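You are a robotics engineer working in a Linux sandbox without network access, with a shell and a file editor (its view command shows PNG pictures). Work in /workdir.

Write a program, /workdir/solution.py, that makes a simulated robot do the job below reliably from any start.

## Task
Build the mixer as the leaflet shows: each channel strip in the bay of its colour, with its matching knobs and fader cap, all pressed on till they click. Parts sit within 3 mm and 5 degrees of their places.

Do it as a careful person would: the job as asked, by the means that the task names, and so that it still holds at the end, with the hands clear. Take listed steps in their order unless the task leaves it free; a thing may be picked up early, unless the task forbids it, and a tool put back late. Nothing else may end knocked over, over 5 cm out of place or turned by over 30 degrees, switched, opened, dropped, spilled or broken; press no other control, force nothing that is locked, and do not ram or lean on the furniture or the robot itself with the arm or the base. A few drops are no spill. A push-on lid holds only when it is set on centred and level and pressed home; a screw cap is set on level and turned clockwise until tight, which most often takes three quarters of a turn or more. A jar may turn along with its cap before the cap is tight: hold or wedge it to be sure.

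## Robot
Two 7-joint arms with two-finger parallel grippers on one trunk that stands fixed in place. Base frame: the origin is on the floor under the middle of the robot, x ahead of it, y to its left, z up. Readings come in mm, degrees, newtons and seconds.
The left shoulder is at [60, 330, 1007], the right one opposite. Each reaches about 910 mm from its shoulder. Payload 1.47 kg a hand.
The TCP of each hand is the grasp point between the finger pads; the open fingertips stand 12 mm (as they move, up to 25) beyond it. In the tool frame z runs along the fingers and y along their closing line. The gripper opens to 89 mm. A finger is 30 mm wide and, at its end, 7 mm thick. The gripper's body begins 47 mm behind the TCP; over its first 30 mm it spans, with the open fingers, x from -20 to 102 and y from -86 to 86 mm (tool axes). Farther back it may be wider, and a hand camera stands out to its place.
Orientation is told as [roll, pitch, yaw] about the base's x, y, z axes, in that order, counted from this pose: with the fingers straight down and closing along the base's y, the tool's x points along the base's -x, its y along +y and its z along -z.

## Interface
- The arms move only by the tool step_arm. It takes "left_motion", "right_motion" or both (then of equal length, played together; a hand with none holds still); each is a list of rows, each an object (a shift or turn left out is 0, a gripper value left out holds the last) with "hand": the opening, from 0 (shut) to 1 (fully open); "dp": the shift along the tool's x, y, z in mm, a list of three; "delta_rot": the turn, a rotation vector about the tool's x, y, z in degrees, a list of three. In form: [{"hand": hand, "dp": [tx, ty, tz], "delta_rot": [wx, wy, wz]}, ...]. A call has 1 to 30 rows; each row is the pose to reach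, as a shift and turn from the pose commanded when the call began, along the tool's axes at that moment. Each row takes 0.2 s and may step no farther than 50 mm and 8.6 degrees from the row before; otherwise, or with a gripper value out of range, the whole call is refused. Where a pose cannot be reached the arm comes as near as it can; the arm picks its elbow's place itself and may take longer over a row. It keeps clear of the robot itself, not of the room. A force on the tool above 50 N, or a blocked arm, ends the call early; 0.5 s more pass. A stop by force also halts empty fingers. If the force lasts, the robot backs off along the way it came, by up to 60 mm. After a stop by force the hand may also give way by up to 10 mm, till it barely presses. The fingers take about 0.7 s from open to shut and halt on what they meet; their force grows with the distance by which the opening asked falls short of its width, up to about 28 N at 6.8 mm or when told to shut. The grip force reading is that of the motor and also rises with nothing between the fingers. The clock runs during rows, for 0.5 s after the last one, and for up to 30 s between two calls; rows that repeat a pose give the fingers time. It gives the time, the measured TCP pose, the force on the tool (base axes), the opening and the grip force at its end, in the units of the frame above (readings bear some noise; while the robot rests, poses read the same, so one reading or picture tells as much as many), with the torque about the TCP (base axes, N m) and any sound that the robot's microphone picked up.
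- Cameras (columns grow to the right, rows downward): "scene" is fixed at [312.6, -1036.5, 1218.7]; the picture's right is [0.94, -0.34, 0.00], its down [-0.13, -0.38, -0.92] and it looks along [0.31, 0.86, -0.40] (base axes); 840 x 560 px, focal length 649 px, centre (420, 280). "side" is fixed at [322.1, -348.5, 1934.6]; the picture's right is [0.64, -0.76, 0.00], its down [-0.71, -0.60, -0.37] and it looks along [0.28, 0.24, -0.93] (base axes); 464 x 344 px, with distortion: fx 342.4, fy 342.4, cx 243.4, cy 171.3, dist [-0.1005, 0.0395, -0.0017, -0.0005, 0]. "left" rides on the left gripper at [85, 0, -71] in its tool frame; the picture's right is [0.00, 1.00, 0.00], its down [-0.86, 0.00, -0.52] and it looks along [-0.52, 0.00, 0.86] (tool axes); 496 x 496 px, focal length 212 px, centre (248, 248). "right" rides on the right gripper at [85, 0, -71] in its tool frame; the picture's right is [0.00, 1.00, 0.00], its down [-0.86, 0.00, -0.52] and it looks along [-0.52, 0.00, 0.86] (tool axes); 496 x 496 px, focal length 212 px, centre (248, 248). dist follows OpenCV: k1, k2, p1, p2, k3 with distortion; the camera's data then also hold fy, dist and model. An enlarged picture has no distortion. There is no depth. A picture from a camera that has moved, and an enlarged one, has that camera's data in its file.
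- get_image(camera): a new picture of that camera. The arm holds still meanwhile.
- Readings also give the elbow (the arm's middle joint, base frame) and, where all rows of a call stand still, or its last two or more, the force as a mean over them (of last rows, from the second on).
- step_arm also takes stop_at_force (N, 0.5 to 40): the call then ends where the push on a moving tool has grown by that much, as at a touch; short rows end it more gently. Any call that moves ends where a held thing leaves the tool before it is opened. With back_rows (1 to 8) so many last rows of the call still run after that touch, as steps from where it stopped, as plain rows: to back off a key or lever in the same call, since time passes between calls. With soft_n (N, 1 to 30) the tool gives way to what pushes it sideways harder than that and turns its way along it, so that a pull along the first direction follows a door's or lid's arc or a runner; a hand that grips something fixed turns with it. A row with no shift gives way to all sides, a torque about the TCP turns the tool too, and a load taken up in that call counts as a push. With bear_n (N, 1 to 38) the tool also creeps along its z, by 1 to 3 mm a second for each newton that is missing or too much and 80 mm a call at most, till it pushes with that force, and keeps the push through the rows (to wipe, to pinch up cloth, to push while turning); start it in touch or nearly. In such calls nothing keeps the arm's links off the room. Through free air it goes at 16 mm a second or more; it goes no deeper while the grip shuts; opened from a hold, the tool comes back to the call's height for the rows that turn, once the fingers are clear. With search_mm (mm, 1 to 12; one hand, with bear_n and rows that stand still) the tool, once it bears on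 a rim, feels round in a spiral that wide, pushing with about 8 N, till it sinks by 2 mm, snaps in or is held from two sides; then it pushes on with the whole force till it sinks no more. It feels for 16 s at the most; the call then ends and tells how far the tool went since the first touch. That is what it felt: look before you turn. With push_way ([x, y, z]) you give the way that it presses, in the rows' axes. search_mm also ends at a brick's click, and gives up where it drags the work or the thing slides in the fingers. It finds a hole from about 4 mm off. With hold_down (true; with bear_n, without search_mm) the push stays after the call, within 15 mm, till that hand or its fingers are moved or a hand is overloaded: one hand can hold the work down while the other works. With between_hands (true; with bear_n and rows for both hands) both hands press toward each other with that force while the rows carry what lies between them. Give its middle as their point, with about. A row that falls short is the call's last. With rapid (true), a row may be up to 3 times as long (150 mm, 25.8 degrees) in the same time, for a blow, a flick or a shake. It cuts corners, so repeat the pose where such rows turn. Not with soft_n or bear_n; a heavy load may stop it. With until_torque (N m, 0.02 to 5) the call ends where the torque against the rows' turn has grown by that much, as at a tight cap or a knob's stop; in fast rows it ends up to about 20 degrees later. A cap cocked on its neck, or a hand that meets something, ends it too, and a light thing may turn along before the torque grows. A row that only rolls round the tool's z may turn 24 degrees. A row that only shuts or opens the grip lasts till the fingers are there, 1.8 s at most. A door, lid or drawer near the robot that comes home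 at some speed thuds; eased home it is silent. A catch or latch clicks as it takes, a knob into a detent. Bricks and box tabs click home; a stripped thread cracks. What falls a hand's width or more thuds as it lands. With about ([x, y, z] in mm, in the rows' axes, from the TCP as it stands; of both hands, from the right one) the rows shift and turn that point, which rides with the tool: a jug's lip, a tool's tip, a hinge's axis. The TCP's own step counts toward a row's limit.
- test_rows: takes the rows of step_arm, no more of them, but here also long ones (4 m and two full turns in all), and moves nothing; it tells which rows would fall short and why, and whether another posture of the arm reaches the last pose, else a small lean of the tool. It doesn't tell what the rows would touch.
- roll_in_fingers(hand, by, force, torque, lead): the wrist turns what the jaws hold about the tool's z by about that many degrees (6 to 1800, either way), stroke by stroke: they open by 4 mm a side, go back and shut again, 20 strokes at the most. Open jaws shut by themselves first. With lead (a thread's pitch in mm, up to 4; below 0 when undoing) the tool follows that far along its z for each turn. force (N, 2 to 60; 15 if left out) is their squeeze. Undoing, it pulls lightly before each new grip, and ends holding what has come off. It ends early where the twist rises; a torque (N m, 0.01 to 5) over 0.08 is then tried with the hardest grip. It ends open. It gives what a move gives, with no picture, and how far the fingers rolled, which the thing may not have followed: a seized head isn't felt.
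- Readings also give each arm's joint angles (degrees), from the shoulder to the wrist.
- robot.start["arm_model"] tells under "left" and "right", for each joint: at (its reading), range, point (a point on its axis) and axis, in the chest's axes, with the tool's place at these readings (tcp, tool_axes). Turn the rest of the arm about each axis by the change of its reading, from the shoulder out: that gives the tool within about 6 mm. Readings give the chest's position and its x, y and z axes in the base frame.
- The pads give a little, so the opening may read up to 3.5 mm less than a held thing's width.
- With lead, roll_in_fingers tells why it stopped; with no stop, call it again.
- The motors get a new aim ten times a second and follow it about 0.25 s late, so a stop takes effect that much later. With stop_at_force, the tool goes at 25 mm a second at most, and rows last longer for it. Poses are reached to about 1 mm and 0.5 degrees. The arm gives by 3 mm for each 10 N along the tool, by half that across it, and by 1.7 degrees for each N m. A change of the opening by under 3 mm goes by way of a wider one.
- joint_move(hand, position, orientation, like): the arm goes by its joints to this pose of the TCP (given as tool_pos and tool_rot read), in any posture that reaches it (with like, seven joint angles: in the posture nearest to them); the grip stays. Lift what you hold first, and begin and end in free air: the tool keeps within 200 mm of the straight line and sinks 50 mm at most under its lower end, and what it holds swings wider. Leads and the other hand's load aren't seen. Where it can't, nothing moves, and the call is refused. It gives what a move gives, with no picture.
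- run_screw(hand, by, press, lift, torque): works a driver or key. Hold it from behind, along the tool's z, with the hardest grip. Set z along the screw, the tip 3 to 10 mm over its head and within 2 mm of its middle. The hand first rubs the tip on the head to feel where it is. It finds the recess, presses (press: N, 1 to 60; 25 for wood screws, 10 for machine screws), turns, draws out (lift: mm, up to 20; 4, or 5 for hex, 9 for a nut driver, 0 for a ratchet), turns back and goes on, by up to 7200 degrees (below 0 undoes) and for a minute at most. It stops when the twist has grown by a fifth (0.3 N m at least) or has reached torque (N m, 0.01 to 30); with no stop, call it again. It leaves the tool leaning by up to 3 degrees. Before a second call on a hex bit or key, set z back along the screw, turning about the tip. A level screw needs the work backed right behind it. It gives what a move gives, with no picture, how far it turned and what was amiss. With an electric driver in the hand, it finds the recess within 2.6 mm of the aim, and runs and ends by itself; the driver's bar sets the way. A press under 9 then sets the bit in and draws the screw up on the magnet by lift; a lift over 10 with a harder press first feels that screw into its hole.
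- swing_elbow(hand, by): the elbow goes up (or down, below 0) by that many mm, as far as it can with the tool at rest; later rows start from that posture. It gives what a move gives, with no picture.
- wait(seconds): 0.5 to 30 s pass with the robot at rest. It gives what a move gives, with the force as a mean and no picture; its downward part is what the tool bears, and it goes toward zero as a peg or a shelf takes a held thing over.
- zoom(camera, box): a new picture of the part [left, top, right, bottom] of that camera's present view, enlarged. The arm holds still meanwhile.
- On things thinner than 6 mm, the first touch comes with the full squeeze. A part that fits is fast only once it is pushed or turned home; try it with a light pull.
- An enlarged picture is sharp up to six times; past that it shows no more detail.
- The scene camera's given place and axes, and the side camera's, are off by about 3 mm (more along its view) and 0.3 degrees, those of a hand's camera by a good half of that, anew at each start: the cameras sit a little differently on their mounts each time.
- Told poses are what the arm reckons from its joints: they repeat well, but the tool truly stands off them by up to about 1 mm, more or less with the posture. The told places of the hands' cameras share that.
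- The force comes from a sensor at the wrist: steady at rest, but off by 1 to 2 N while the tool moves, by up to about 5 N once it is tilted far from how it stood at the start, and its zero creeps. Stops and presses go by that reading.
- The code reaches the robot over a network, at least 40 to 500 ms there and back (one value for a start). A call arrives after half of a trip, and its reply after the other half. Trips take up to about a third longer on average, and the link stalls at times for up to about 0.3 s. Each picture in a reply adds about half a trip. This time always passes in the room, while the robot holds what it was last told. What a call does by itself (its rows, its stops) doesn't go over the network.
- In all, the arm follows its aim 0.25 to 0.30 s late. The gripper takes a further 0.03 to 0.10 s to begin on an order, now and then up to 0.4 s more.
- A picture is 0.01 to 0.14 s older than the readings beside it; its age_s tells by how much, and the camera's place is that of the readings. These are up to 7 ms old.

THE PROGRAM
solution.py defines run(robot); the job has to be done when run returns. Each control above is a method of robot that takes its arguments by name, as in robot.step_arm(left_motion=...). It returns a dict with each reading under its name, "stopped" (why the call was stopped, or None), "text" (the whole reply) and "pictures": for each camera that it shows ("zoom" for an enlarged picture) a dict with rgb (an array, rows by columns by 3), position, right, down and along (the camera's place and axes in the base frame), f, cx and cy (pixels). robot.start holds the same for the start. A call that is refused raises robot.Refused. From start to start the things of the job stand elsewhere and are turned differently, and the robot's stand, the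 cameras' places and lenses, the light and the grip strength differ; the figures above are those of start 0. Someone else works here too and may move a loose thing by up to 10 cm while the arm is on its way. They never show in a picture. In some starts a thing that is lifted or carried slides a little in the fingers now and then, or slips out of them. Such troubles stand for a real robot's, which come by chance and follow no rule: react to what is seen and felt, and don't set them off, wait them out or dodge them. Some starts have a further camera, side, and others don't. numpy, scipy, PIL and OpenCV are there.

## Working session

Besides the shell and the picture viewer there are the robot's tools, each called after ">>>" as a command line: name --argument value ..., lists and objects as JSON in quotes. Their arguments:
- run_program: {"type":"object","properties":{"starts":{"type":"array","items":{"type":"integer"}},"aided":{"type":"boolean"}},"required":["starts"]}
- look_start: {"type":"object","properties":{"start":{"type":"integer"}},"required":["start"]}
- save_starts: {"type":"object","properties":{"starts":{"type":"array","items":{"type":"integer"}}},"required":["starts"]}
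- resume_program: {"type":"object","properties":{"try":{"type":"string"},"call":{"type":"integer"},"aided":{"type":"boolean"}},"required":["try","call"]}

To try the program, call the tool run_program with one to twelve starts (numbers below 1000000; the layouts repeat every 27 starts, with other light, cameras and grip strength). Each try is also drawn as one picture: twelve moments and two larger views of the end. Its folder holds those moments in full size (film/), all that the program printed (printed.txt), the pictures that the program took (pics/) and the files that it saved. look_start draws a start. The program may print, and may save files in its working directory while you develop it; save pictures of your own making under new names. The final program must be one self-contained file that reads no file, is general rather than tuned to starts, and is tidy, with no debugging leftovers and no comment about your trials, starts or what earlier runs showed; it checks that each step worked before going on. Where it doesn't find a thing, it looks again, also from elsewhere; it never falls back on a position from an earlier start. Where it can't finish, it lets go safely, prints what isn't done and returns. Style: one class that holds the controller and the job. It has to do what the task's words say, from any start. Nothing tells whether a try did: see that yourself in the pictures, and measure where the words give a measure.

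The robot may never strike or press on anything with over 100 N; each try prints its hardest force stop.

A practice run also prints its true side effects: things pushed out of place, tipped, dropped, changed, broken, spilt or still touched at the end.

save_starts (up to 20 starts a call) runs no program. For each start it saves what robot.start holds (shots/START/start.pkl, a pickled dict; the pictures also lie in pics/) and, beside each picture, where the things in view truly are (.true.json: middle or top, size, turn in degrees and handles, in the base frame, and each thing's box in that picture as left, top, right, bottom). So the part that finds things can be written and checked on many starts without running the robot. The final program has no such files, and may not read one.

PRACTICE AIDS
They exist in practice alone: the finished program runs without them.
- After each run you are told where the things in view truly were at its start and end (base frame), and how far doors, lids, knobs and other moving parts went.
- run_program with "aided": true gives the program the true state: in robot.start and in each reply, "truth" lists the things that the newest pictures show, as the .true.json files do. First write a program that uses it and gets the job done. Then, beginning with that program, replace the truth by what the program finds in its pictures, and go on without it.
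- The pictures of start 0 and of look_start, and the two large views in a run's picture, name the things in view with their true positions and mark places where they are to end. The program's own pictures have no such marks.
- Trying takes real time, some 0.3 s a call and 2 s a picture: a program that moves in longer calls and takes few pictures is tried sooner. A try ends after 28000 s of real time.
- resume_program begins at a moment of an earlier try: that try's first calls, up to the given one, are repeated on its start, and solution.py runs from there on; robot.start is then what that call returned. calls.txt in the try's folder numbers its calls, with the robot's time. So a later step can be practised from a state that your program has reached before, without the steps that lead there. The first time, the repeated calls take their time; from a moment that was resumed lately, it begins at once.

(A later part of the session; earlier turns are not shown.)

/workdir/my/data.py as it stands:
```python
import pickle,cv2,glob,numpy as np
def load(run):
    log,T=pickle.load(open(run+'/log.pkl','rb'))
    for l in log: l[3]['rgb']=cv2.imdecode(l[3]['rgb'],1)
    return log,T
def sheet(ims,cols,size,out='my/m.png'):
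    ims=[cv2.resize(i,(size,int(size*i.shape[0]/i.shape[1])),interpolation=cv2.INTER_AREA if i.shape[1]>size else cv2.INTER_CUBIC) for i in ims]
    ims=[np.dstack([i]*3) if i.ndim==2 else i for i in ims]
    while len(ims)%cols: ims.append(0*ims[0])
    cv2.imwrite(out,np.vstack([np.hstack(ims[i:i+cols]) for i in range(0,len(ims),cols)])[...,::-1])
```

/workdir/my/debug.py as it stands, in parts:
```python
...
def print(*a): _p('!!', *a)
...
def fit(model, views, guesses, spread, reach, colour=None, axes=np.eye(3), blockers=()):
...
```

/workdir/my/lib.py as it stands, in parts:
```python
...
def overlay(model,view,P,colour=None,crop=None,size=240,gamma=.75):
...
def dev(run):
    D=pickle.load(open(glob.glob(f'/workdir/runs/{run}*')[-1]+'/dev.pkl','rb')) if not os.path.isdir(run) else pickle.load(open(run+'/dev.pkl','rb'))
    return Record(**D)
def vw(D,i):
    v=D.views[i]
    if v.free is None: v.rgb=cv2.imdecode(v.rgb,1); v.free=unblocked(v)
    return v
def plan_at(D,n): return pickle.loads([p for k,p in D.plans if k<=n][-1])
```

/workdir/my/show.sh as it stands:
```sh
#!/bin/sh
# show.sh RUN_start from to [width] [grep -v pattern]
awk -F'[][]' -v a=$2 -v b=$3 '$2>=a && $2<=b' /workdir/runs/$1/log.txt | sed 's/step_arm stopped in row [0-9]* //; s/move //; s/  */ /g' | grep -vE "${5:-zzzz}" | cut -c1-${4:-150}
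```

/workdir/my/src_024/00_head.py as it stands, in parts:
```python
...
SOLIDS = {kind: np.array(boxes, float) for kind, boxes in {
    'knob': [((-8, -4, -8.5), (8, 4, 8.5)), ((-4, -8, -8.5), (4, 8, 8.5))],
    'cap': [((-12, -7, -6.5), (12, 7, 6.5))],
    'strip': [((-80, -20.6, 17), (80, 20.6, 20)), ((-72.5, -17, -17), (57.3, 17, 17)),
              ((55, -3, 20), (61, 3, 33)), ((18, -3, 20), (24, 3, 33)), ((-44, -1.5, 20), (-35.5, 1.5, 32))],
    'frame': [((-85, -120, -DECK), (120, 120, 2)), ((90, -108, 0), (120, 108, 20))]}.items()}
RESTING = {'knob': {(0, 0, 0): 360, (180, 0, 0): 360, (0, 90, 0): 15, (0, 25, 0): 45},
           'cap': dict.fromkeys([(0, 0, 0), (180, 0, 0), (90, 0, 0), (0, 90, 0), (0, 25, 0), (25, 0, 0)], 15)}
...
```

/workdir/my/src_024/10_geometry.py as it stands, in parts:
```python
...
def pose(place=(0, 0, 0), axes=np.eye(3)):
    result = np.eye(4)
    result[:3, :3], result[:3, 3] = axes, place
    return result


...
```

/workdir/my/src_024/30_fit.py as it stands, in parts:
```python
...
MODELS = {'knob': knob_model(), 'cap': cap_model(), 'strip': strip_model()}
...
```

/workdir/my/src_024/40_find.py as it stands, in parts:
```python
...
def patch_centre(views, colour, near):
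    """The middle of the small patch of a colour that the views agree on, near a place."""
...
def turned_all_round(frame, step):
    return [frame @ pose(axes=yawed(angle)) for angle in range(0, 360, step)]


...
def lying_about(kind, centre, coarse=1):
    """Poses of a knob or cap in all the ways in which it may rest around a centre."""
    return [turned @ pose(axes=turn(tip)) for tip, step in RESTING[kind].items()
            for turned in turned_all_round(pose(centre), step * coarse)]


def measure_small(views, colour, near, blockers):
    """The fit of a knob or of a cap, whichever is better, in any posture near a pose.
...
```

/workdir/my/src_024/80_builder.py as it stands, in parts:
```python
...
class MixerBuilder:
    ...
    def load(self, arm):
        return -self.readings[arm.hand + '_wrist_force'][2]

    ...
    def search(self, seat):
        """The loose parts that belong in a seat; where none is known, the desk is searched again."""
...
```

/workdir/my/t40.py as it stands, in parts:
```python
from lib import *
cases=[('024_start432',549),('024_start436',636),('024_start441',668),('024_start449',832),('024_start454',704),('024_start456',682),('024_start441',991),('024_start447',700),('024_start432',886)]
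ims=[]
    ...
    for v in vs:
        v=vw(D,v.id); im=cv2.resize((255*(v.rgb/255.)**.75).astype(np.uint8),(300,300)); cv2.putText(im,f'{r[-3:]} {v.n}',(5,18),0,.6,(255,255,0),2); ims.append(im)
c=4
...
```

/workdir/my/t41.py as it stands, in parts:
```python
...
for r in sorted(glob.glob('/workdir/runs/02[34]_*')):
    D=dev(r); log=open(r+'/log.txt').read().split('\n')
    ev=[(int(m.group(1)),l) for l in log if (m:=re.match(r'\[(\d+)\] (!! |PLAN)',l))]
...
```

View /workdir/my/o.png

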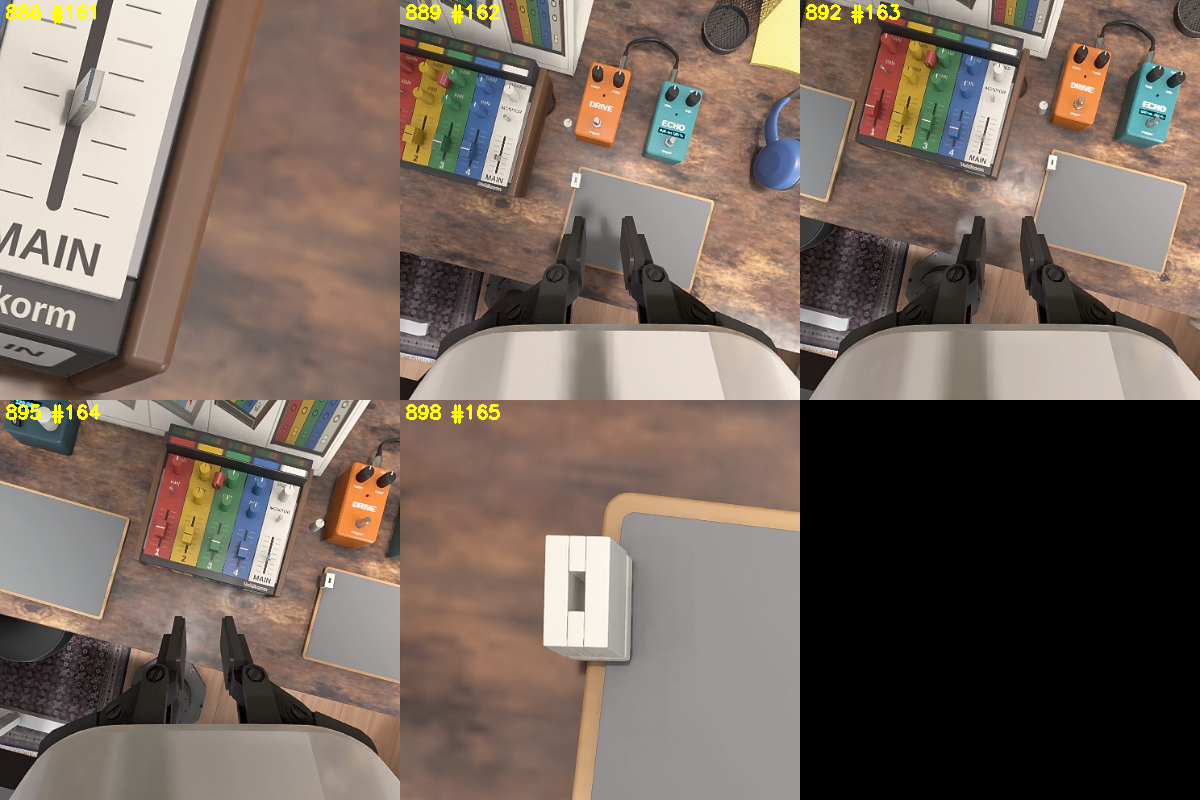

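```bash
cd /workdir/my; cat > t42.py <<'E'
from lib import *
import re
# all failed small inspections with q>=.45 in batches 023/024 -> thumbnails
ims=[];cases=[]
for r in sorted(glob.glob('/workdir/runs/024_*')):
    D=dev(r); seen=[]
    for l in open(r+'/log.txt'):
        m=re.match(r'\[(\d+)\] inspect (\w+) \[(.*?)\] q (\S+) None',l)
        if not m: continue
        n=int(m.group(1)); p=np.array(m.group(3).split(),float); q=float(m.group(4))
        if any(np.linalg.norm(p-s)<10 and c==m.group(2) for s,c in seen) or q<0.42: continue
        seen.append((p,m.group(2)))
        vs=[v for v in D.views if v.n<=n][-2:]
        v=vw(D,vs[1].id)
        if v.f<700: continue
        im=cv2.resize((255*(v.rgb/255.)**.75).astype(np.uint8),(150,150)); cv2.putText(im,f'{len(cases)} {m.group(2)[:3]} {q}',(3,14),0,.45,(255,255,0),1); ims.append(im); cases.append((r,n,m.group(2),p,q))
c=8
while len(ims)%c: ims.append(0*ims[0])
cv2.imwrite('/workdir/my/o.png',np.vstack([np.hstack(ims[i:i+c]) for i in range(0,len(ims),c)])[...,::-1])
pickle.dump(cases,open('missed.pkl','wb')); print(len(cases))
E
python t42.py
```

```text
36
```

View /workdir/my/o.png

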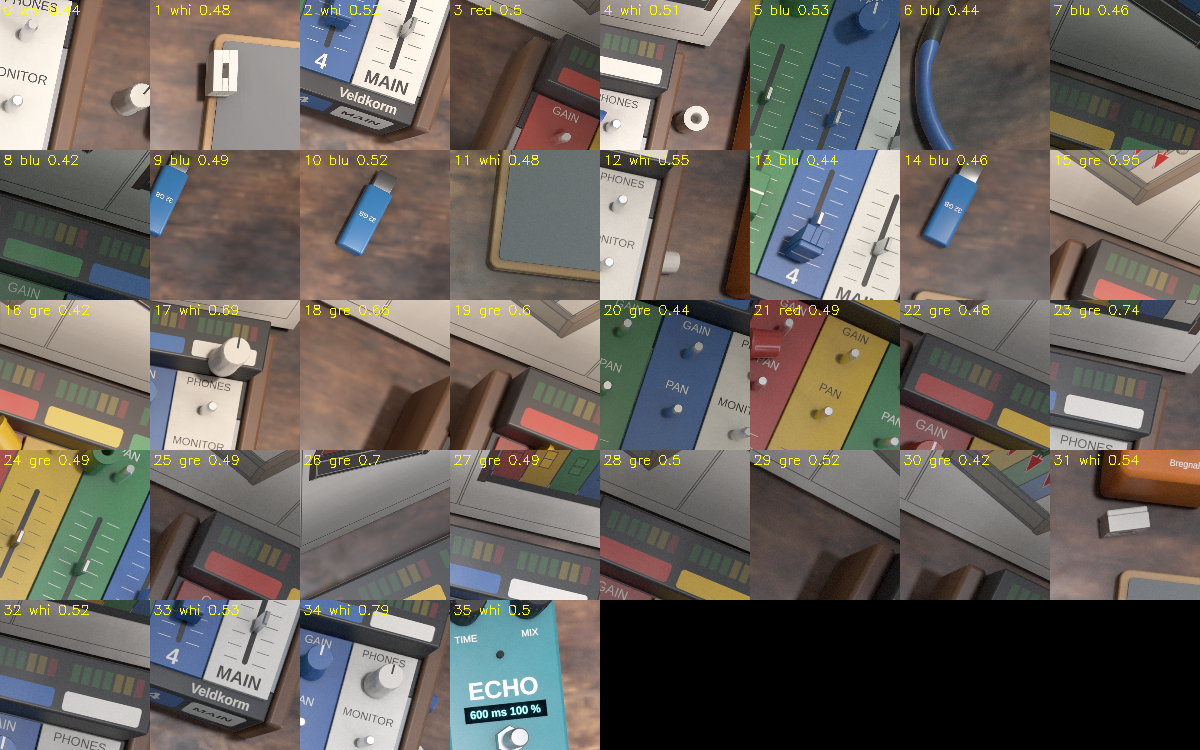

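```bash
cd /workdir/my; cat > t43.py <<'E'
from lib import *
cases=pickle.load(open('missed.pkl','rb'))
ims=[]
for k in map(int,sys.argv[1:]):
    r,n,c,p,q=cases[k]; D=dev(r); vs=[vw(D,v.id) for v in D.views if v.n<=n][-2:]
    frame,seats,loose,seat,plan=plan_at(D,n)
    col=None if k in (5,13,17) else c
    f=measure_small(vs,col,pose(p),[(frame.pose,SOLIDS['frame'])])
    print(k,r[-3:],n,c,p,'centre',patch_centre(vs,c,p),f.kind,f.pose[:3,3],Rotation.from_matrix(f.pose[:3,:3]).as_euler('xyz',degrees=True),'q %.2f s %.1f'%(f.quality,f.score))
    for v in vs: ims.append(overlay(MODELS[f.kind],v,f.pose,None,crop=26,size=300))
c=4
while len(ims)%c: ims.append(0*ims[0])
cv2.imwrite('/workdir/my/o.png',np.vstack([np.hstack(ims[i:i+c]) for i in range(0,len(ims),c)])[...,::-1])
E
python t43.py 1 31 13 17 5 12
```

```text
1 432 901 white [ 699.5 -256.9   14. ] centre [ 704.  -253.9   20. ] cap [ 701.14 -254.39   16.77] [ 113.62   -0.72 -175.07] q 0.48 s 3.5
31 456 1257 white [ 751.5 -247.5   14. ] centre [ 751.5 -247.5   16. ] cap [ 752.8  -247.6    12.47] [-12.24  72.84  -0.73] q 0.56 s 5.7
13 447 966 blue [696.9 -93.8  51. ] centre [ 698.4 -105.8   47. ] knob [690.29 -95.72  51.16] [ 96.79  29.04 -97.69] q 0.46 s 2.9
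17 449 705 white [ 818.1 -191.1   53. ] centre [ 830.1 -191.1   59. ] knob [ 828.28 -193.44   50.22] [-114.57   56.69   69.36] q 0.69 s 5.3
5 443 621 blue [772.6 -78.4  51.8] centre [769.6 -78.4  45.8] knob [773.25 -79.59  47.66] [-34.13 -70.59 125.88] q 0.52 s 5.4
12 447 437 white [ 791. -165.   53.] centre [ 804.5 -148.5   47. ] cap [ 806.15 -148.72   37.74] [89.59  0.23  0.07] q 0.55 s 3.0
```

View /workdir/my/o.png

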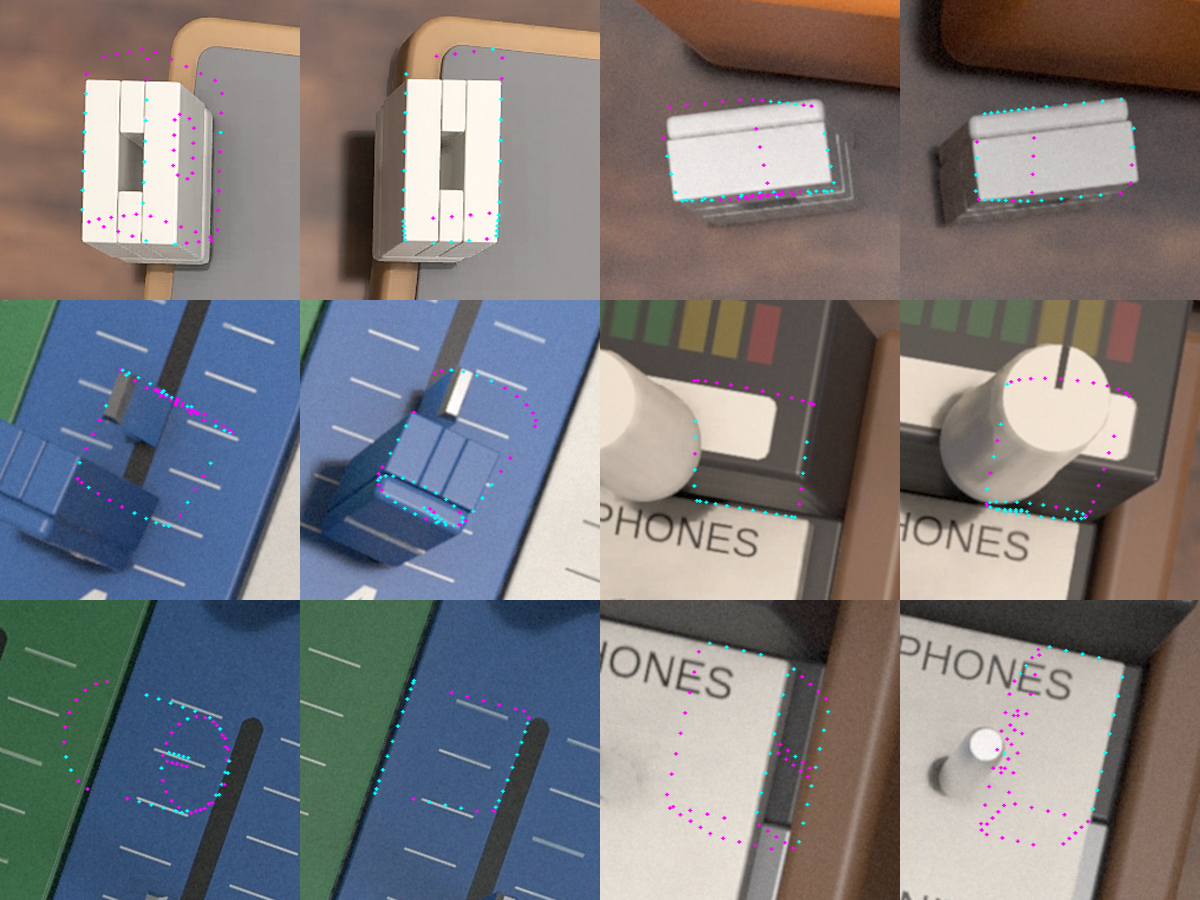

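```bash
cd /workdir/my; cat > t44.py <<'E'
from lib import *
cases=pickle.load(open('missed.pkl','rb'))
ims=[]
for k in map(int,sys.argv[1:]):
    r,n,c,p,q=cases[k]; D=dev(r); vs=[vw(D,v.id) for v in D.views if v.n<=n][-2:]
    frame,seats,loose,seat,plan=plan_at(D,n)
    col=None if k in (5,13,17) else c
    bl=[(frame.pose,SOLIDS['frame'])]
    cen=patch_centre(vs,c,p) if col else p
    out=[]
    t=time.time()
    for kind in RESTING:
      for dz in (-10,-5,0,5,15):
        for dx in (-8,0,8):
            f=fit(MODELS[kind],vs,[lying_about(kind,cen+(dx,dy,dz)) for dy in (-8,0,8)],[4,4,3,12,12,15],4,col,blockers=bl)
            f=fit(MODELS[kind],vs,turned_all_round(f.pose,10 if kind=='knob' else 360),[1,1,1,8,8,15],1,blockers=bl)
            f.kind=kind; f.tag=(dx,dz); out.append(f)
    out.sort(key=lambda f:-f.score); print(k,'time',time.time()-t,cen)
    for f in out[:4]: print('  ',f.kind,f.tag,f.pose[:3,3],Rotation.from_matrix(f.pose[:3,:3]).as_euler('xyz',degrees=True),'q %.2f s %.1f'%(f.quality,f.score))
    f=out[0]
    for v in vs: ims.append(overlay(MODELS[f.kind],v,f.pose,None,crop=26,size=300))
c=4
while len(ims)%c: ims.append(0*ims[0])
cv2.imwrite('/workdir/my/o.png',np.vstack([np.hstack(ims[i:i+c]) for i in range(0,len(ims),c)])[...,::-1])
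E
python t44.py 1 31 13 17; nproc
```

```text
1 time 13.187042474746704 [ 704.  -253.9   20. ]
   cap (-8, -5) [ 698.25 -253.25   13.75] [ 179.68   -0.7  -174.86] q 0.92 s 24.6
   cap (-8, -10) [ 698.25 -253.25   13.75] [ 179.68   -0.7  -174.86] q 0.92 s 24.6
   cap (-8, 0) [ 696.79 -255.92   19.3 ] [ 179.02    0.95 -174.78] q 0.59 s 9.0
   knob (-8, -5) [ 694.76 -253.66   15.34] [-91.76  39.91  93.93] q 0.48 s 3.9
31 time 12.889922857284546 [ 751.5 -247.5   16. ]
   cap (0, -10) [ 752.86 -247.59    6.76] [ 89.93   0.42 103.66] q 0.72 s 14.7
   cap (0, -5) [ 752.92 -247.54    6.8 ] [ 88.95  -0.06 104.03] q 0.70 s 13.8
   cap (0, 0) [ 753.15 -247.47   12.4 ] [166.44  76.18   0.17] q 0.55 s 5.6
   knob (0, -10) [ 753.26 -248.11    3.89] [-132.38  -65.04  143.05] q 0.53 s 4.5
13 time 10.448514938354492 [696.9 -93.8  51. ]
   knob (0, -10) [ 697.49 -103.68   41.11] [ 91.55 -26.29  -2.7 ] q 0.52 s 3.5
   knob (8, -5) [ 705.49 -102.73   45.87] [-100.38   -0.97    0.6 ] q 0.49 s 3.5
   cap (0, 0) [698.17 -85.17  49.99] [  98.32   -3.34 -178.24] q 0.47 s 2.9
   knob (-8, -10) [ 690.53 -103.65   41.63] [-97.1  -50.39   3.6 ] q 0.50 s 2.7
17 time 9.596129894256592 [ 818.1 -191.1   53. ]
   knob (8, 15) [ 824.02 -182.13   68.24] [-0.16  0.78 -0.29] q 0.77 s 22.5
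   cap (8, 0) [ 826.15 -189.49   51.4 ] [ 98.31   4.76 -88.32] q 0.62 s 5.0
   cap (8, -5) [ 827.11 -195.71   45.57] [-169.55   81.13   10.91] q 0.74 s 4.3
   cap (8, -10) [ 827.65 -196.38   43.83] [-173.7    81.05    6.26] q 0.73 s 3.5
2
```

View /workdir/my/o.png

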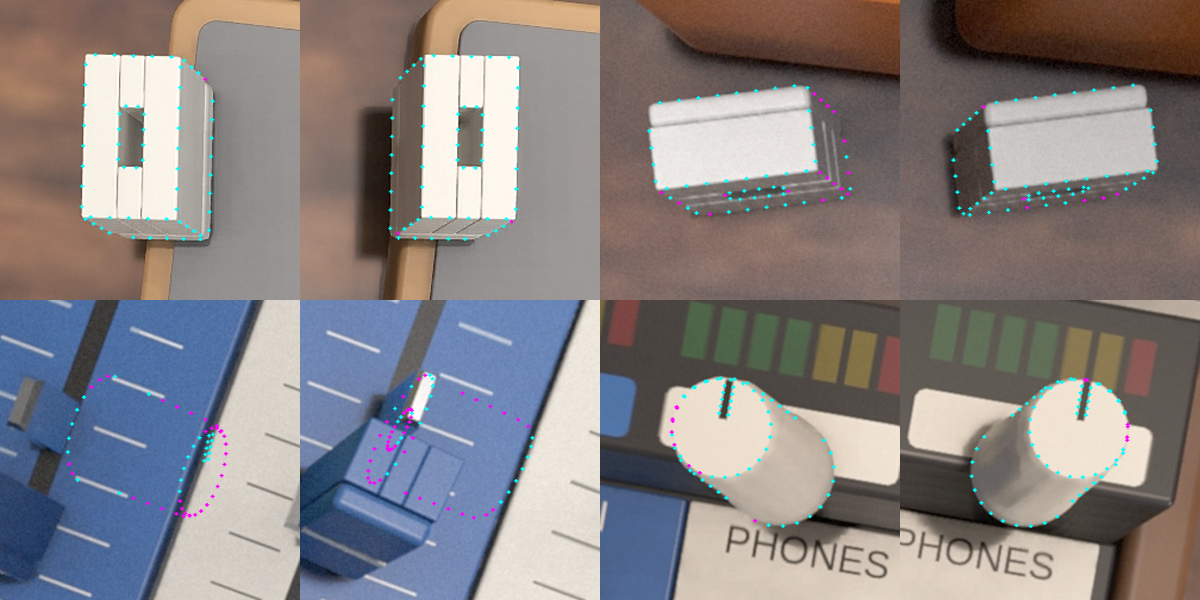

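```bash
cd /workdir; for r in 443 433 447; do echo "== $r"; grep -E "STRESS drop|PLAN.*None|!! [a-zA-Z]|inspect|END" runs/024_start$r/log.txt | awk -F'[][]' '$2>130' | grep -v "STRESS turn" | sed 's/  */ /g' | cut -c1-118 | head -44; done
```

```text
== 443
[134] inspect blue [ 768.4 -517.6 14. ] q 0.89 cap [ 770.3 -521.9 6.6] [ 0.7 -0.2 -55.1]
[140] inspect blue [ 581.2 -282.3 14. ] q 0.92 knob [ 579.9 -282.5 8.3] [ 0. -0.1 96.8]
[146] inspect blue [ 642.8 -204. 14. ] q 0.93 knob [ 642.5 -204.1 8. ] [ -0.1 -0.1 155. ]
[152] inspect white [ 657.8 -151.7 14. ] q 0.87 knob [ 658.3 -148.6 8.4] [0. 0.1 6.5]
[158] inspect white [ 618.8 -471.7 14. ] q 0.89 knob [ 618.8 -470.6 16.4] [ -0.2 0.2 -58.8]
[164] inspect white [ 641.4 -255.9 14. ] q 0.84 cap [ 641.6 -254.7 14.5] [-2. 1. 52.7]
[243] inspect red [641.4 17.7 17. ] q 0.74 strip [641.6 17.9 16.4] [ 0.6 0.1 97.6]
[313] !! STRESS drop over blue strip [801.1 -75.8 82. ] in frame [ 19.9 -28.5 41.8]
[313] !! blue strip: the part is not in the fingers as it should be
[321] inspect blue [801.1 -75.9 63. ] q 0.32 None
[336] inspect blue [797.2 -86.3 52.5] q 0.78 strip [789.5 -90. 25.8] [-1.5 -0. 0.4]
[502] inspect red [ 661.9 -297.4 16.5] q 0.95 knob [ 661.3 -297.8 16.5] [-0.2 -0.1 59.5]
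[592] !! STRESS drop over blue knob [822. -93.6 86.6] in frame [ 40.6 -43.8 45.8]
[592] !! blue front knob: the part is not in the fingers as it should be
[600] inspect blue [822. -93.9 53. ] q 0.40 None
[621] inspect blue [772.6 -78.4 51.8] q 0.53 None
[648] inspect blue [ 941.5 -580.9 14. ] q 0.44 None
[654] inspect blue [930.2 -37.1 14. ] q 0.46 None
[680] inspect blue [ 855.1 -188.2 14. ] q 0.32 None
[680] PLAN blue front knob t 1170.5 None
[734] inspect blue [916.9 -76. 14. ] q 0.42 None
[742] inspect blue [822.9 403.8 14. ] q 0.49 None
[748] inspect blue [502.6 -21.8 14. ] q 0.25 None
[754] inspect blue [537.4 131. 14. ] q 0.26 None
[762] inspect blue [ 923.5 -615.4 14. ] q 0.22 None
[787] inspect blue [832.6 437.2 14. ] q 0.52 None
[787] PLAN blue front knob t 1339.0 None
[885] !! STRESS drop over blue cap [ 754.1 -167.8 86.4] in frame [ -26.9 -118.2 45.8]
[885] !! blue fader cap: the part is not in the fingers as it should be
[893] inspect blue [ 754. -168. 51.] q 0.39 None
[908] inspect blue [ 725.3 -207.9 14. ] q 0.88 cap [ 726.1 -208.8 5.9] [ 0.9 -0.3 97.9]
[914] inspect blue [912.4 -86.7 14. ] q 0.00 None
[926] inspect blue [765. -83.5 51.4] q 0.54 None
[961] !! white fader cap: the part is no longer where it was
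[968] inspect white [ 641.6 -254.7 14.5] q 0.48 None
[983] inspect white [ 724.4 -300.5 14. ] q 0.85 cap [ 721.2 -298.8 14.4] [ 0.8 0.3 78.4]
[1010] !! Not done: blue front knob.
[1010] END INCOMPLETE clicks 24-5 t 1735.5 pics 201
== 433
[132] inspect blue [606.8 -22.4 14. ] q 0.92 cap [606.4 -20.1 6.4] [-0.5 0.1 40. ]
[138] inspect blue [ 574.6 -527.1 14. ] q 0.94 knob [ 573.3 -531. 8.4] [ -0.3 -0. -124.9]
[144] inspect blue [ 693.7 -345.8 14. ] q 0.92 knob [ 693.7 -344.8 16.4] [-0.1 -0. 32.7]
[150] inspect white [ 641.4 -579.8 14. ] q 0.87 knob [ 639.9 -586.4 8.4] [ -0.1 0. -29.5]
[156] inspect white [ 603.9 -250.9 14. ] q 0.87 cap [ 604.2 -251.1 6.6] [ 0.9 0.1 82.5]
[162] inspect white [ 675.8 -427.3 14. ] q 0.88 knob [ 674.5 -426.8 16.5] [-0.1 0.1 83.2]
[188] inspect green [645.3 -65.5 17. ] q 0.78 strip [646.4 -66.5 16.9] [ 0.1 0. 77.9]
[238] inspect yellow [644.4 -49.6 17. ] q 0.81 strip [645.2 -50.4 17.3] [-0. -0. 85.5]
[279] !! STRESS drop over red strip [778.9 -52.7 83.9] in frame [-4.7 48. 42.6]
[279] !! red strip: the part is not in the fingers as it should be
[287] inspect red [778.8 -52.7 63. ] q 0.19 None
[302] inspect red [781.7 -19.2 52.5] q 0.39 None
[324] inspect red [779.7 -11.6 52.5] q 0.28 None
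[353] inspect red [771.2 -20.7 52.5] q 0.63 strip [777.8 -24.2 58. ] [-59.7 5.1 3. ]
[376] inspect red [683.3 90. 28.6] q 0.64 strip [683.7 86.6 26.4] [-83.7 -0.1 -4.1]
[399] inspect red [693.2 116.8 25. ] q 0.75 strip [692.2 110.8 24.7] [ 0.2 0.1 -17.7]
[463] !! blue strip: the part has shifted too far in the fingers
[483] inspect blue [653.1 -44.7 17. ] q 0.80 strip [654.7 -45.1 16.8] [ 0.1 0.2 -84. ]
[523] !! STRESS drop over red knob [870.5 17.2 86.5] in frame [ 87. 118.3 45.1]
[523] !! red rear knob: the part is not in the fingers as it should be
[531] inspect red [870.5 17.3 53. ] q 0.50 None
[546] inspect red [772. 117.1 14. ] q 0.82 knob [773.3 116.1 15. ] [ 89.6 17.3 -137. ]
[567] inspect red [628.9 -73.8 8.5] q 0.92 knob [629.9 -75.5 8.2] [ 0.2 0.2 -68.8]
[725] inspect red [684. 89.4 16.5] q 0.93 knob [686. 93.5 16.3] [ 0.1 -0.3 -29.8]
[765] !! STRESS drop over yellow knob [808.9 -59.8 86.8] in frame [25.1 41. 45.8]
[765] !! yellow front knob: the part is not in the fingers as it should be
[773] inspect yellow [809. -59.8 53. ] q 0.34 None
[790] inspect yellow [922.7 432.8 14. ] q 0.36 None
[796] inspect yellow [905.6 -66.5 14. ] q 0.00 None
[796] !! While looking for a yellow part: the place is out of the left arm's reach
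[802] inspect yellow [907.6 -91.8 14. ] q 0.00 None
[808] inspect yellow [907.2 7.8 14. ] q 0.22 None
[820] inspect yellow [831. -80.7 53.3] q 0.77 knob [831.5 -82.1 53.7] [180. -0.1 -2.9]
[847] inspect yellow [655.5 -93.3 8.5] q 0.71 knob [657. -94.9 8.1] [-179.9 0.5 -72. ]
[871] inspect yellow [ 651.5 -114.5 8.5] q 0.78 knob [ 653.6 -116.4 8.1] [179.9 -0.3 -21.9]
[893] inspect yellow [ 646.7 -107.2 8.5] q 0.80 knob [ 648.6 -108.7 8.7] [-179.5 0.1 -101.5]
[916] inspect yellow [ 647.7 -104.9 8.5] q 0.80 knob [ 649.2 -105.7 8.2] [180. -0.3 38. ]
[936] inspect yellow [ 661.9 -122.1 8.5] q 0.77 knob [ 662. -122.3 8.1] [179.9 -0.1 -0.4]
[958] inspect yellow [ 642.4 -143.2 8.5] q 0.81 knob [ 643.7 -144.3 8.5] [-179.9 -0.4 -12.9]
[980] inspect yellow [ 636. -144.7 8.5] q 0.81 knob [ 636.8 -147.2 8. ] [-179.7 -0.1 -41.9]
[996] !! STRESS drop over green knob [ 811.5 -143.7 86.6] in frame [ 27.8 -42.9 45.7]
[996] !! green front knob: the part is not in the fingers as it should be
[1004] inspect green [ 811.6 -143.7 53. ] q 0.66 knob [ 839.9 -172.1 53.1] [173.3 -5.6 92.5]
[1026] inspect green [ 736.8 -331.6 16.5] q 0.77 knob [ 731.6 -331.2 16.4] [179.8 -0. 101.4]
== 447
[134] inspect blue [ 701. -384.3 14. ] q 0.85 cap [ 701.3 -383.6 14.5] [ 1.1 0.3 -53.6]
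[140] inspect blue [ 556.1 -237.4 14. ] q 0.90 knob [ 553.2 -237.4 8.5] [ 0. -0.1 38.6]
[146] inspect blue [ 758.8 -318.8 14. ] q 0.88 knob [ 760.4 -322.3 8.2] [ 0.1 -0.3 -0.7]
[152] inspect white [ 539.3 -173.5 14. ] q 0.83 knob [ 538.1 -174.3 8.5] [ -0.1 0. -94.4]
[158] inspect white [ 664.1 -228.6 14. ] q 0.85 knob [ 664.4 -225.5 8.7] [ 0.2 -0.1 5. ]
[164] inspect white [ 534.2 -400.3 14. ] q 0.84 cap [ 534.6 -400.5 11.4] [ 18.9 15.4 -125.8]
[309] !! yellow rear knob: the part is no longer where it was
[316] inspect yellow [ 599.4 -500.3 16.2] q 0.37 None
[331] inspect yellow [ 605. -402.4 14. ] q 0.89 knob [ 604.4 -403.9 16.3] [-0. -0.1 48. ]
[429] !! STRESS drop over white knob [ 791.1 -164.9 86.5] in frame [ 60.1 -114.6 46.2]
[429] !! white rear knob: the part is not in the fingers as it should be
[437] inspect white [ 791. -165. 53.] q 0.55 None
[452] inspect white [ 780.3 -184.7 14. ] q 0.87 knob [ 781. -183. 7.] [ 89.9 -20.4 9.4]
[499] inspect red [ 706. -221.3 8.5] q 0.94 knob [ 706.7 -222.2 8.1] [-0.3 -0. 62.4]
[536] !! STRESS drop over yellow knob [ 778.2 -111.1 86.4] in frame [ 47.4 -60.5 45.9]
[536] !! yellow front knob: the part is not in the fingers as it should be
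[544] inspect yellow [ 778.1 -111.2 53. ] q 0.65 knob [775.2 -95.4 53.6] [102.3 -50.3 161.3]
[569] inspect yellow [ 603.5 -110.9 8.7] q 0.85 knob [ 608.8 -105.6 7.2] [-89.9 -70.9 47.4]
[581] !! yellow front knob: something is in the way
[583] !! While getting the right hand clear: the right arm did not get there
[584] !! While getting the right hand clear: the right arm did not get there
[585] !! While getting the right hand clear: the right arm did not get there
[597] inspect yellow [577.3 -96.9 10.7] q 0.89 knob [582.8 -98.3 8.4] [-0. -0.3 18. ]
[659] !! STRESS drop over blue knob [ 746.2 -155.1 85.9] in frame [ 18. -104.8 45.7]
[659] !! blue front knob: the part is not in the fingers as it should be
[667] inspect blue [ 746.3 -155. 53. ] q 0.33 None
[682] inspect blue [ 773.7 -218.4 14. ] q 0.70 knob [ 775.4 -219.8 7. ] [-87.2 75.7 -58. ]
[682] PLAN blue front knob t 1160.6 None
[682] PLAN white front knob t 1160.6 None
[682] PLAN blue front knob t 1160.6 None
[682] PLAN white front knob t 1160.6 None
[695] !! STRESS drop over red cap [706. -11.6 85.8] in frame [-23.3 38.4 45.7]
[695] !! red fader cap: the part is not in the fingers as it should be
[703] inspect red [706. -11.8 51. ] q 0.85 cap [696.5 -31.6 50.6] [179.8 0.5 179.4]
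[726] inspect red [601.7 -85. 6.5] q 0.83 cap [602.5 -86.5 6.4] [178.5 0.3 -91.8]
[748] inspect red [ 581.1 -103.3 6.5] q 0.85 cap [ 581.8 -104.9 6.2] [-178.9 -0.3 157.5]
[770] inspect red [ 591.8 -117.8 6.5] q 0.76 cap [ 592.5 -119.4 6.4] [-178.9 -1.1 65.6]
[790] inspect red [ 589.2 -130. 6.5] q 0.84 cap [ 587.3 -130.7 6.3] [-178.5 -0.3 93.7]
[811] inspect red [ 576.2 -146. 6.5] q 0.87 cap [ 575.2 -146.7 6.2] [179. 0.5 164.5]
[830] inspect red [ 604.1 -171.4 6.5] q 0.75 cap [ 602.6 -173. 6.9] [-170. 1. 165.5]
[849] inspect red [ 592.7 -185.9 6.5] q 0.86 cap [ 593.3 -185.4 6. ] [179.7 -0.2 -45.8]
[863] !! STRESS drop over yellow cap [697.2 -45.7 85.9] in frame [-31.9 4.3 45.8]
[863] !! yellow fader cap: the part is not in the fingers as it should be
[871] inspect yellow [697.2 -45.6 51. ] q 0.75 cap [694.5 -38.5 51.4] [ 88.9 -0.4 -175.4]
```

```bash
cd /workdir; grep -E "PLAN" runs/024_start433/log.txt | awk -F'[][]' '$2>815 && $2<1100' | sed 's/  */ /g' | cut -c1-150 | head -12;  grep -E "PLAN" runs/024_start447/log.txt | awk -F'[][]' '$2>690 && $2<900' | sed 's/  */ /g' | cut -c1-150 | head -12; sh my/show.sh 024_start447 544 598 170 "fit "
```

```text
[820] PLAN yellow front knob t 1246.8 right [831.5 -82.1 53.7] h-3 t45 open 22 sw 0 -> [655.5 -93.3 0. ] cost 24.4
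[847] PLAN yellow front knob t 1294.0 right [657. -94.9 8.1] h-57 t38 open 28 sw 0 -> [ 651.5 -114.5 0. ] cost 15.3
[871] PLAN yellow front knob t 1332.3 right [ 653.6 -116.4 8.1] h8 t30 open 28 sw 0 -> [ 646.7 -107.2 0. ] cost 15.0
[893] PLAN yellow front knob t 1365.4 right [ 648.6 -108.7 8.7] h93 t30 open 28 sw 0 -> [ 647.7 -104.9 0. ] cost 15.1
[916] PLAN yellow front knob t 1404.2 right [ 649.2 -105.7 8.2] h-52 t30 open 28 sw 0 -> [ 661.9 -122.1 0. ] cost 15.1
[936] PLAN yellow front knob t 1435.4 right [ 662. -122.3 8.1] h-0 t30 open 28 sw 0 -> [ 642.4 -143.2 0. ] cost 15.1
[958] PLAN yellow front knob t 1467.6 right [ 643.7 -144.3 8.5] h-43 t30 open 28 sw 0 -> [ 636. -144.7 0. ] cost 15.0
[980] PLAN green front knob t 1502.4 right [ 697.6 -521. 16.5] h-91 t45 open 28 sw 0 -> SEAT h60 t45 cost 1.4
[1004] PLAN green front knob t 1539.0 right [ 839.9 -172.1 53.1] h-28 t40 open 28 sw 0 -> [ 736.8 -331.6 8. ] cost 21.5
[1026] PLAN green front knob t 1575.1 right [ 731.6 -331.2 16.4] h26 t30 open 28 sw 0 -> [ 736.2 -338.6 8. ] cost 15.0
[1046] PLAN green front knob t 1605.7 right [ 737.8 -340.1 16.2] h-65 t30 open 28 sw 0 -> [ 746.4 -356.5 8. ] cost 15.1
[1069] PLAN green front knob t 1641.3 right [ 747.9 -358.1 16.6] h-62 t30 open 28 sw 0 -> [ 744.3 -343. 8. ] cost 15.1
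[703] PLAN red fader cap t 1204.9 right [696.5 -31.6 50.6] h89 t30 open 36 sw 0 -> [601.7 -85. 0. ] cost 15.5
[726] PLAN red fader cap t 1248.5 right [602.5 -86.5 6.4] h88 t30 open 26 sw 0 -> [ 581.1 -103.3 0. ] cost 15.1
[748] PLAN red fader cap t 1290.1 right [ 581.8 -104.9 6.2] h67 t29 open 36 sw 0 -> [ 591.8 -117.8 0. ] cost 15.1
[770] PLAN red fader cap t 1330.9 right [ 592.5 -119.4 6.4] h-24 t29 open 36 sw 0 -> [ 589.2 -130. 0. ] cost 15.0
[790] PLAN red fader cap t 1364.3 right [ 587.3 -130.7 6.3] h4 t29 open 36 sw 0 -> [ 576.2 -146. 0. ] cost 15.1
[811] PLAN red fader cap t 1399.5 right [ 575.2 -146.7 6.2] h-15 t30 open 26 sw 0 -> [ 604.1 -171.4 0. ] cost 15.1
[830] PLAN red fader cap t 1432.0 right [ 602.6 -173. 6.9] h75 t20 open 36 sw 0 -> [ 592.7 -185.9 0. ] cost 15.9
[849] PLAN yellow fader cap t 1464.4 right [ 568.2 -579.6 6.5] h-81 t30 open 26 sw 0 -> SEAT h-0 t30 cost 0.8
[871] PLAN yellow fader cap t 1502.8 left [694.5 -38.5 51.4] h-85 t54 open 36 sw 70 -> [596.8 174.8 8. ] cost 15.5
[897] PLAN yellow fader cap t 1549.4 left [599.1 179.1 15.6] h-34 t30 open 26 sw 0 -> SEAT h-0 t30 cost 0.8
[544] inspect yellow [ 778.1 -111.2 53. ] q 0.65 knob [775.2 -95.4 53.6] [102.3 -50.3 161.3]
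[544] PLAN yellow front knob t 926.4 right [775.2 -95.4 53.6] h-9 t59 open 29 sw 0 -> [ 603.5 -110.9 0. ] cost 19.1
[553] lift err [ 0.2 -0.1 -0.1] F [-0.1, -0.6, 0.2]
[554] lift err [-0. 0.3 0.4] F [-0.4, -0.5, 0.0]
[556] joint_ | heard: pop F [-0.3, -0.4, 0.0] w 17.2
[569] inspect yellow [ 603.5 -110.9 8.7] q 0.85 knob [ 608.8 -105.6 7.2] [-89.9 -70.9 47.4]
[569] PLAN yellow front knob t 973.9 right [ 608.8 -105.6 7.2] h-43 t55 open 28 sw 70 -> [575.5 -98.8 0. ] cost 6.9
[580] step_arm | right hand out of reach, approached as far as the arm can: row 12 (row 12: the arm is stretched; short by 0.0 mm and 5.0 degrees) F [-0.3, -0.3, 0.3] w 1
[581] step_arm | right hand out of reach, approached as far as the arm can: row 1 (row 1: the arm is stretched; short by 7.0 mm and 5.0 degrees) F [-0.3, -0.3, 0.0] w 14.
[581] lower err [ 1.6 -0.1 14. ] F [-0.3, -0.3, 0.0]
[581] !! yellow front knob: something is in the way
[582] fly err [-0.4 -0.1 13.5] F [-0.3, -0.2, 0.0]
[583] step_arm | right hand out of reach, approached as far as the arm can: row 1 (row 1: the arm is stretched; short by 3.0 mm and 5.0 degrees) F [-0.3, -0.5, 0.1] w 14.
[583] !! While getting the right hand clear: the right arm did not get there
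[584] step_arm | right hand out of reach, approached as far as the arm can: row 2 (row 2: joint 6 at its end (1 is at the shoulder); short by 4.0 mm and 7.0 degrees) F [-
[584] !! While getting the right hand clear: the right arm did not get there
[585] step_arm | right hand out of reach, approached as far as the arm can: row 1 (row 1: joint 6 at its end (1 is at the shoulder); short by 3.0 mm and 5.0 degrees) F [-
[585] !! While getting the right hand clear: the right arm did not get there
[586] (right hand): TOUCH | F [-0.2, -0.7, 0.9] w 14.8
[586] lower err [-0.6 -0.1 10.7] F [-0.2, -0.7, 0.9]
[597] inspect yellow [577.3 -96.9 10.7] q 0.89 knob [582.8 -98.3 8.4] [-0. -0.3 18. ]
[597] PLAN yellow front knob t 1026.1 left [582.8 -98.3 8.4] h3 t30 open 28 sw 0 -> SEAT h-15 t30 cost 1.0
```

```bash
cd /workdir/my; cat > t45.py <<'E'
from lib import *
ims=[]
for r,ns in [('024_start443',(606,609,612,615)),('024_start454',None),('024_start450',None)]:
    D=dev(r)
    if ns is None:
        import re
        ls=[l for l in open(glob.glob('/workdir/runs/'+r)[0]+'/log.txt') if re.search('STRESS drop|inspect|PLAN|!! ',l)]
        i=[k for k,l in enumerate(ls) if 'STRESS drop' in l and 'strip' in l][0]
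        print(r); print(''.join(re.sub(' +',' ',l)[:140].rstrip()+'\n' for l in ls[i:i+12]))
        n=int(re.match(r'\[(\d+)',ls[i]).group(1)); vs=[v for v in D.views if v.n>n][:4]
    else: vs=[v for v in D.views if v.n>=ns[0]-3][:4]
    for v in vs:
        v=vw(D,v.id); im=cv2.resize((255*(v.rgb/255.)**.75).astype(np.uint8),(310,310)); cv2.putText(im,f'{r[-3:]} {v.n}',(5,18),0,.6,(255,255,0),2); ims.append(im)
c=4
cv2.imwrite('/workdir/my/o.png',np.vstack([np.hstack(ims[i:i+c]) for i in range(0,len(ims),c)])[...,::-1])
E
python t45.py
```

```text
024_start454
[229] !! STRESS drop over red strip [738.7 11.9 82.3] in frame [ 4.7 62. 42. ]
[229] !! red strip: the part is not in the fingers as it should be
[237] inspect red [738.6 12. 63. ] q 0.31 None
[252] inspect red [744.2 38.5 52.5] q 0.70 strip [741.2 34.1 48.7] [-41.7 -0. 0.1]
[252] PLAN red strip t 392.6 right [741.2 34.1 48.7] h0 t40 open 53 sw 0 -> SEAT h0 t60 cost 17.1
[260] !! red strip: the fingers met something
[269] inspect red [738.8 34.5 48.3] q 0.54 strip [730.4 35.1 49.1] [-41.5 -0.1 -0. ]
[269] PLAN red strip t 420.8 left [730.4 35.1 49.1] h-0 t40 open 53 sw 0 -> SEAT h0 t60 cost 18.8
[277] !! red strip: the fingers met something
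[285] inspect red [734.6 34.7 48.9] q 0.71 strip [741.2 33.8 48.5] [-41.4 -0. 0. ]
[285] PLAN red strip t 444.8 left [741.2 33.8 48.5] h-0 t11 open 53 sw 0 -> SEAT h0 t15 cost 20.1
[291] !! red strip: the fingers met something

024_start450
[183] !! STRESS drop over green strip [768.7 -5. 82.5] in frame [-13.9 44.9 41.7]
[183] !! green strip: the part is not in the fingers as it should be
[191] inspect green [768.7 -5.2 63. ] q 0.36 None
[206] inspect green [788.3 -6.1 52.5] q 0.86 strip [791.5 -7. 24.5] [ 2.3 0.1 -0. ]
[206] PLAN green strip t 306.2 right [791.5 -7. 24.5] h-0 t38 open 53 sw 0 -> SEAT h-0 t38 cost 15.6
[216] !! green strip: the part is not in the fingers as it should be
[218] !! While getting the right hand clear: the part is not in the fingers as it should be
[226] inspect green [754.5 -1.2 63. ] q 0.29 None
[241] inspect green [746.1 -19. 52.5] q 0.74 strip [735.2 -16.6 31.4] [ 2.3 4.8 12.5]
[241] PLAN green strip t 355.9 right [735.2 -16.6 31.4] h12 t33 open 53 sw 0 -> SEAT h-0 t38 cost 3.3
[249] !! green strip: the part is not in the fingers as it should be
[250] !! While getting the right hand clear: the part is not in the fingers as it should be
```

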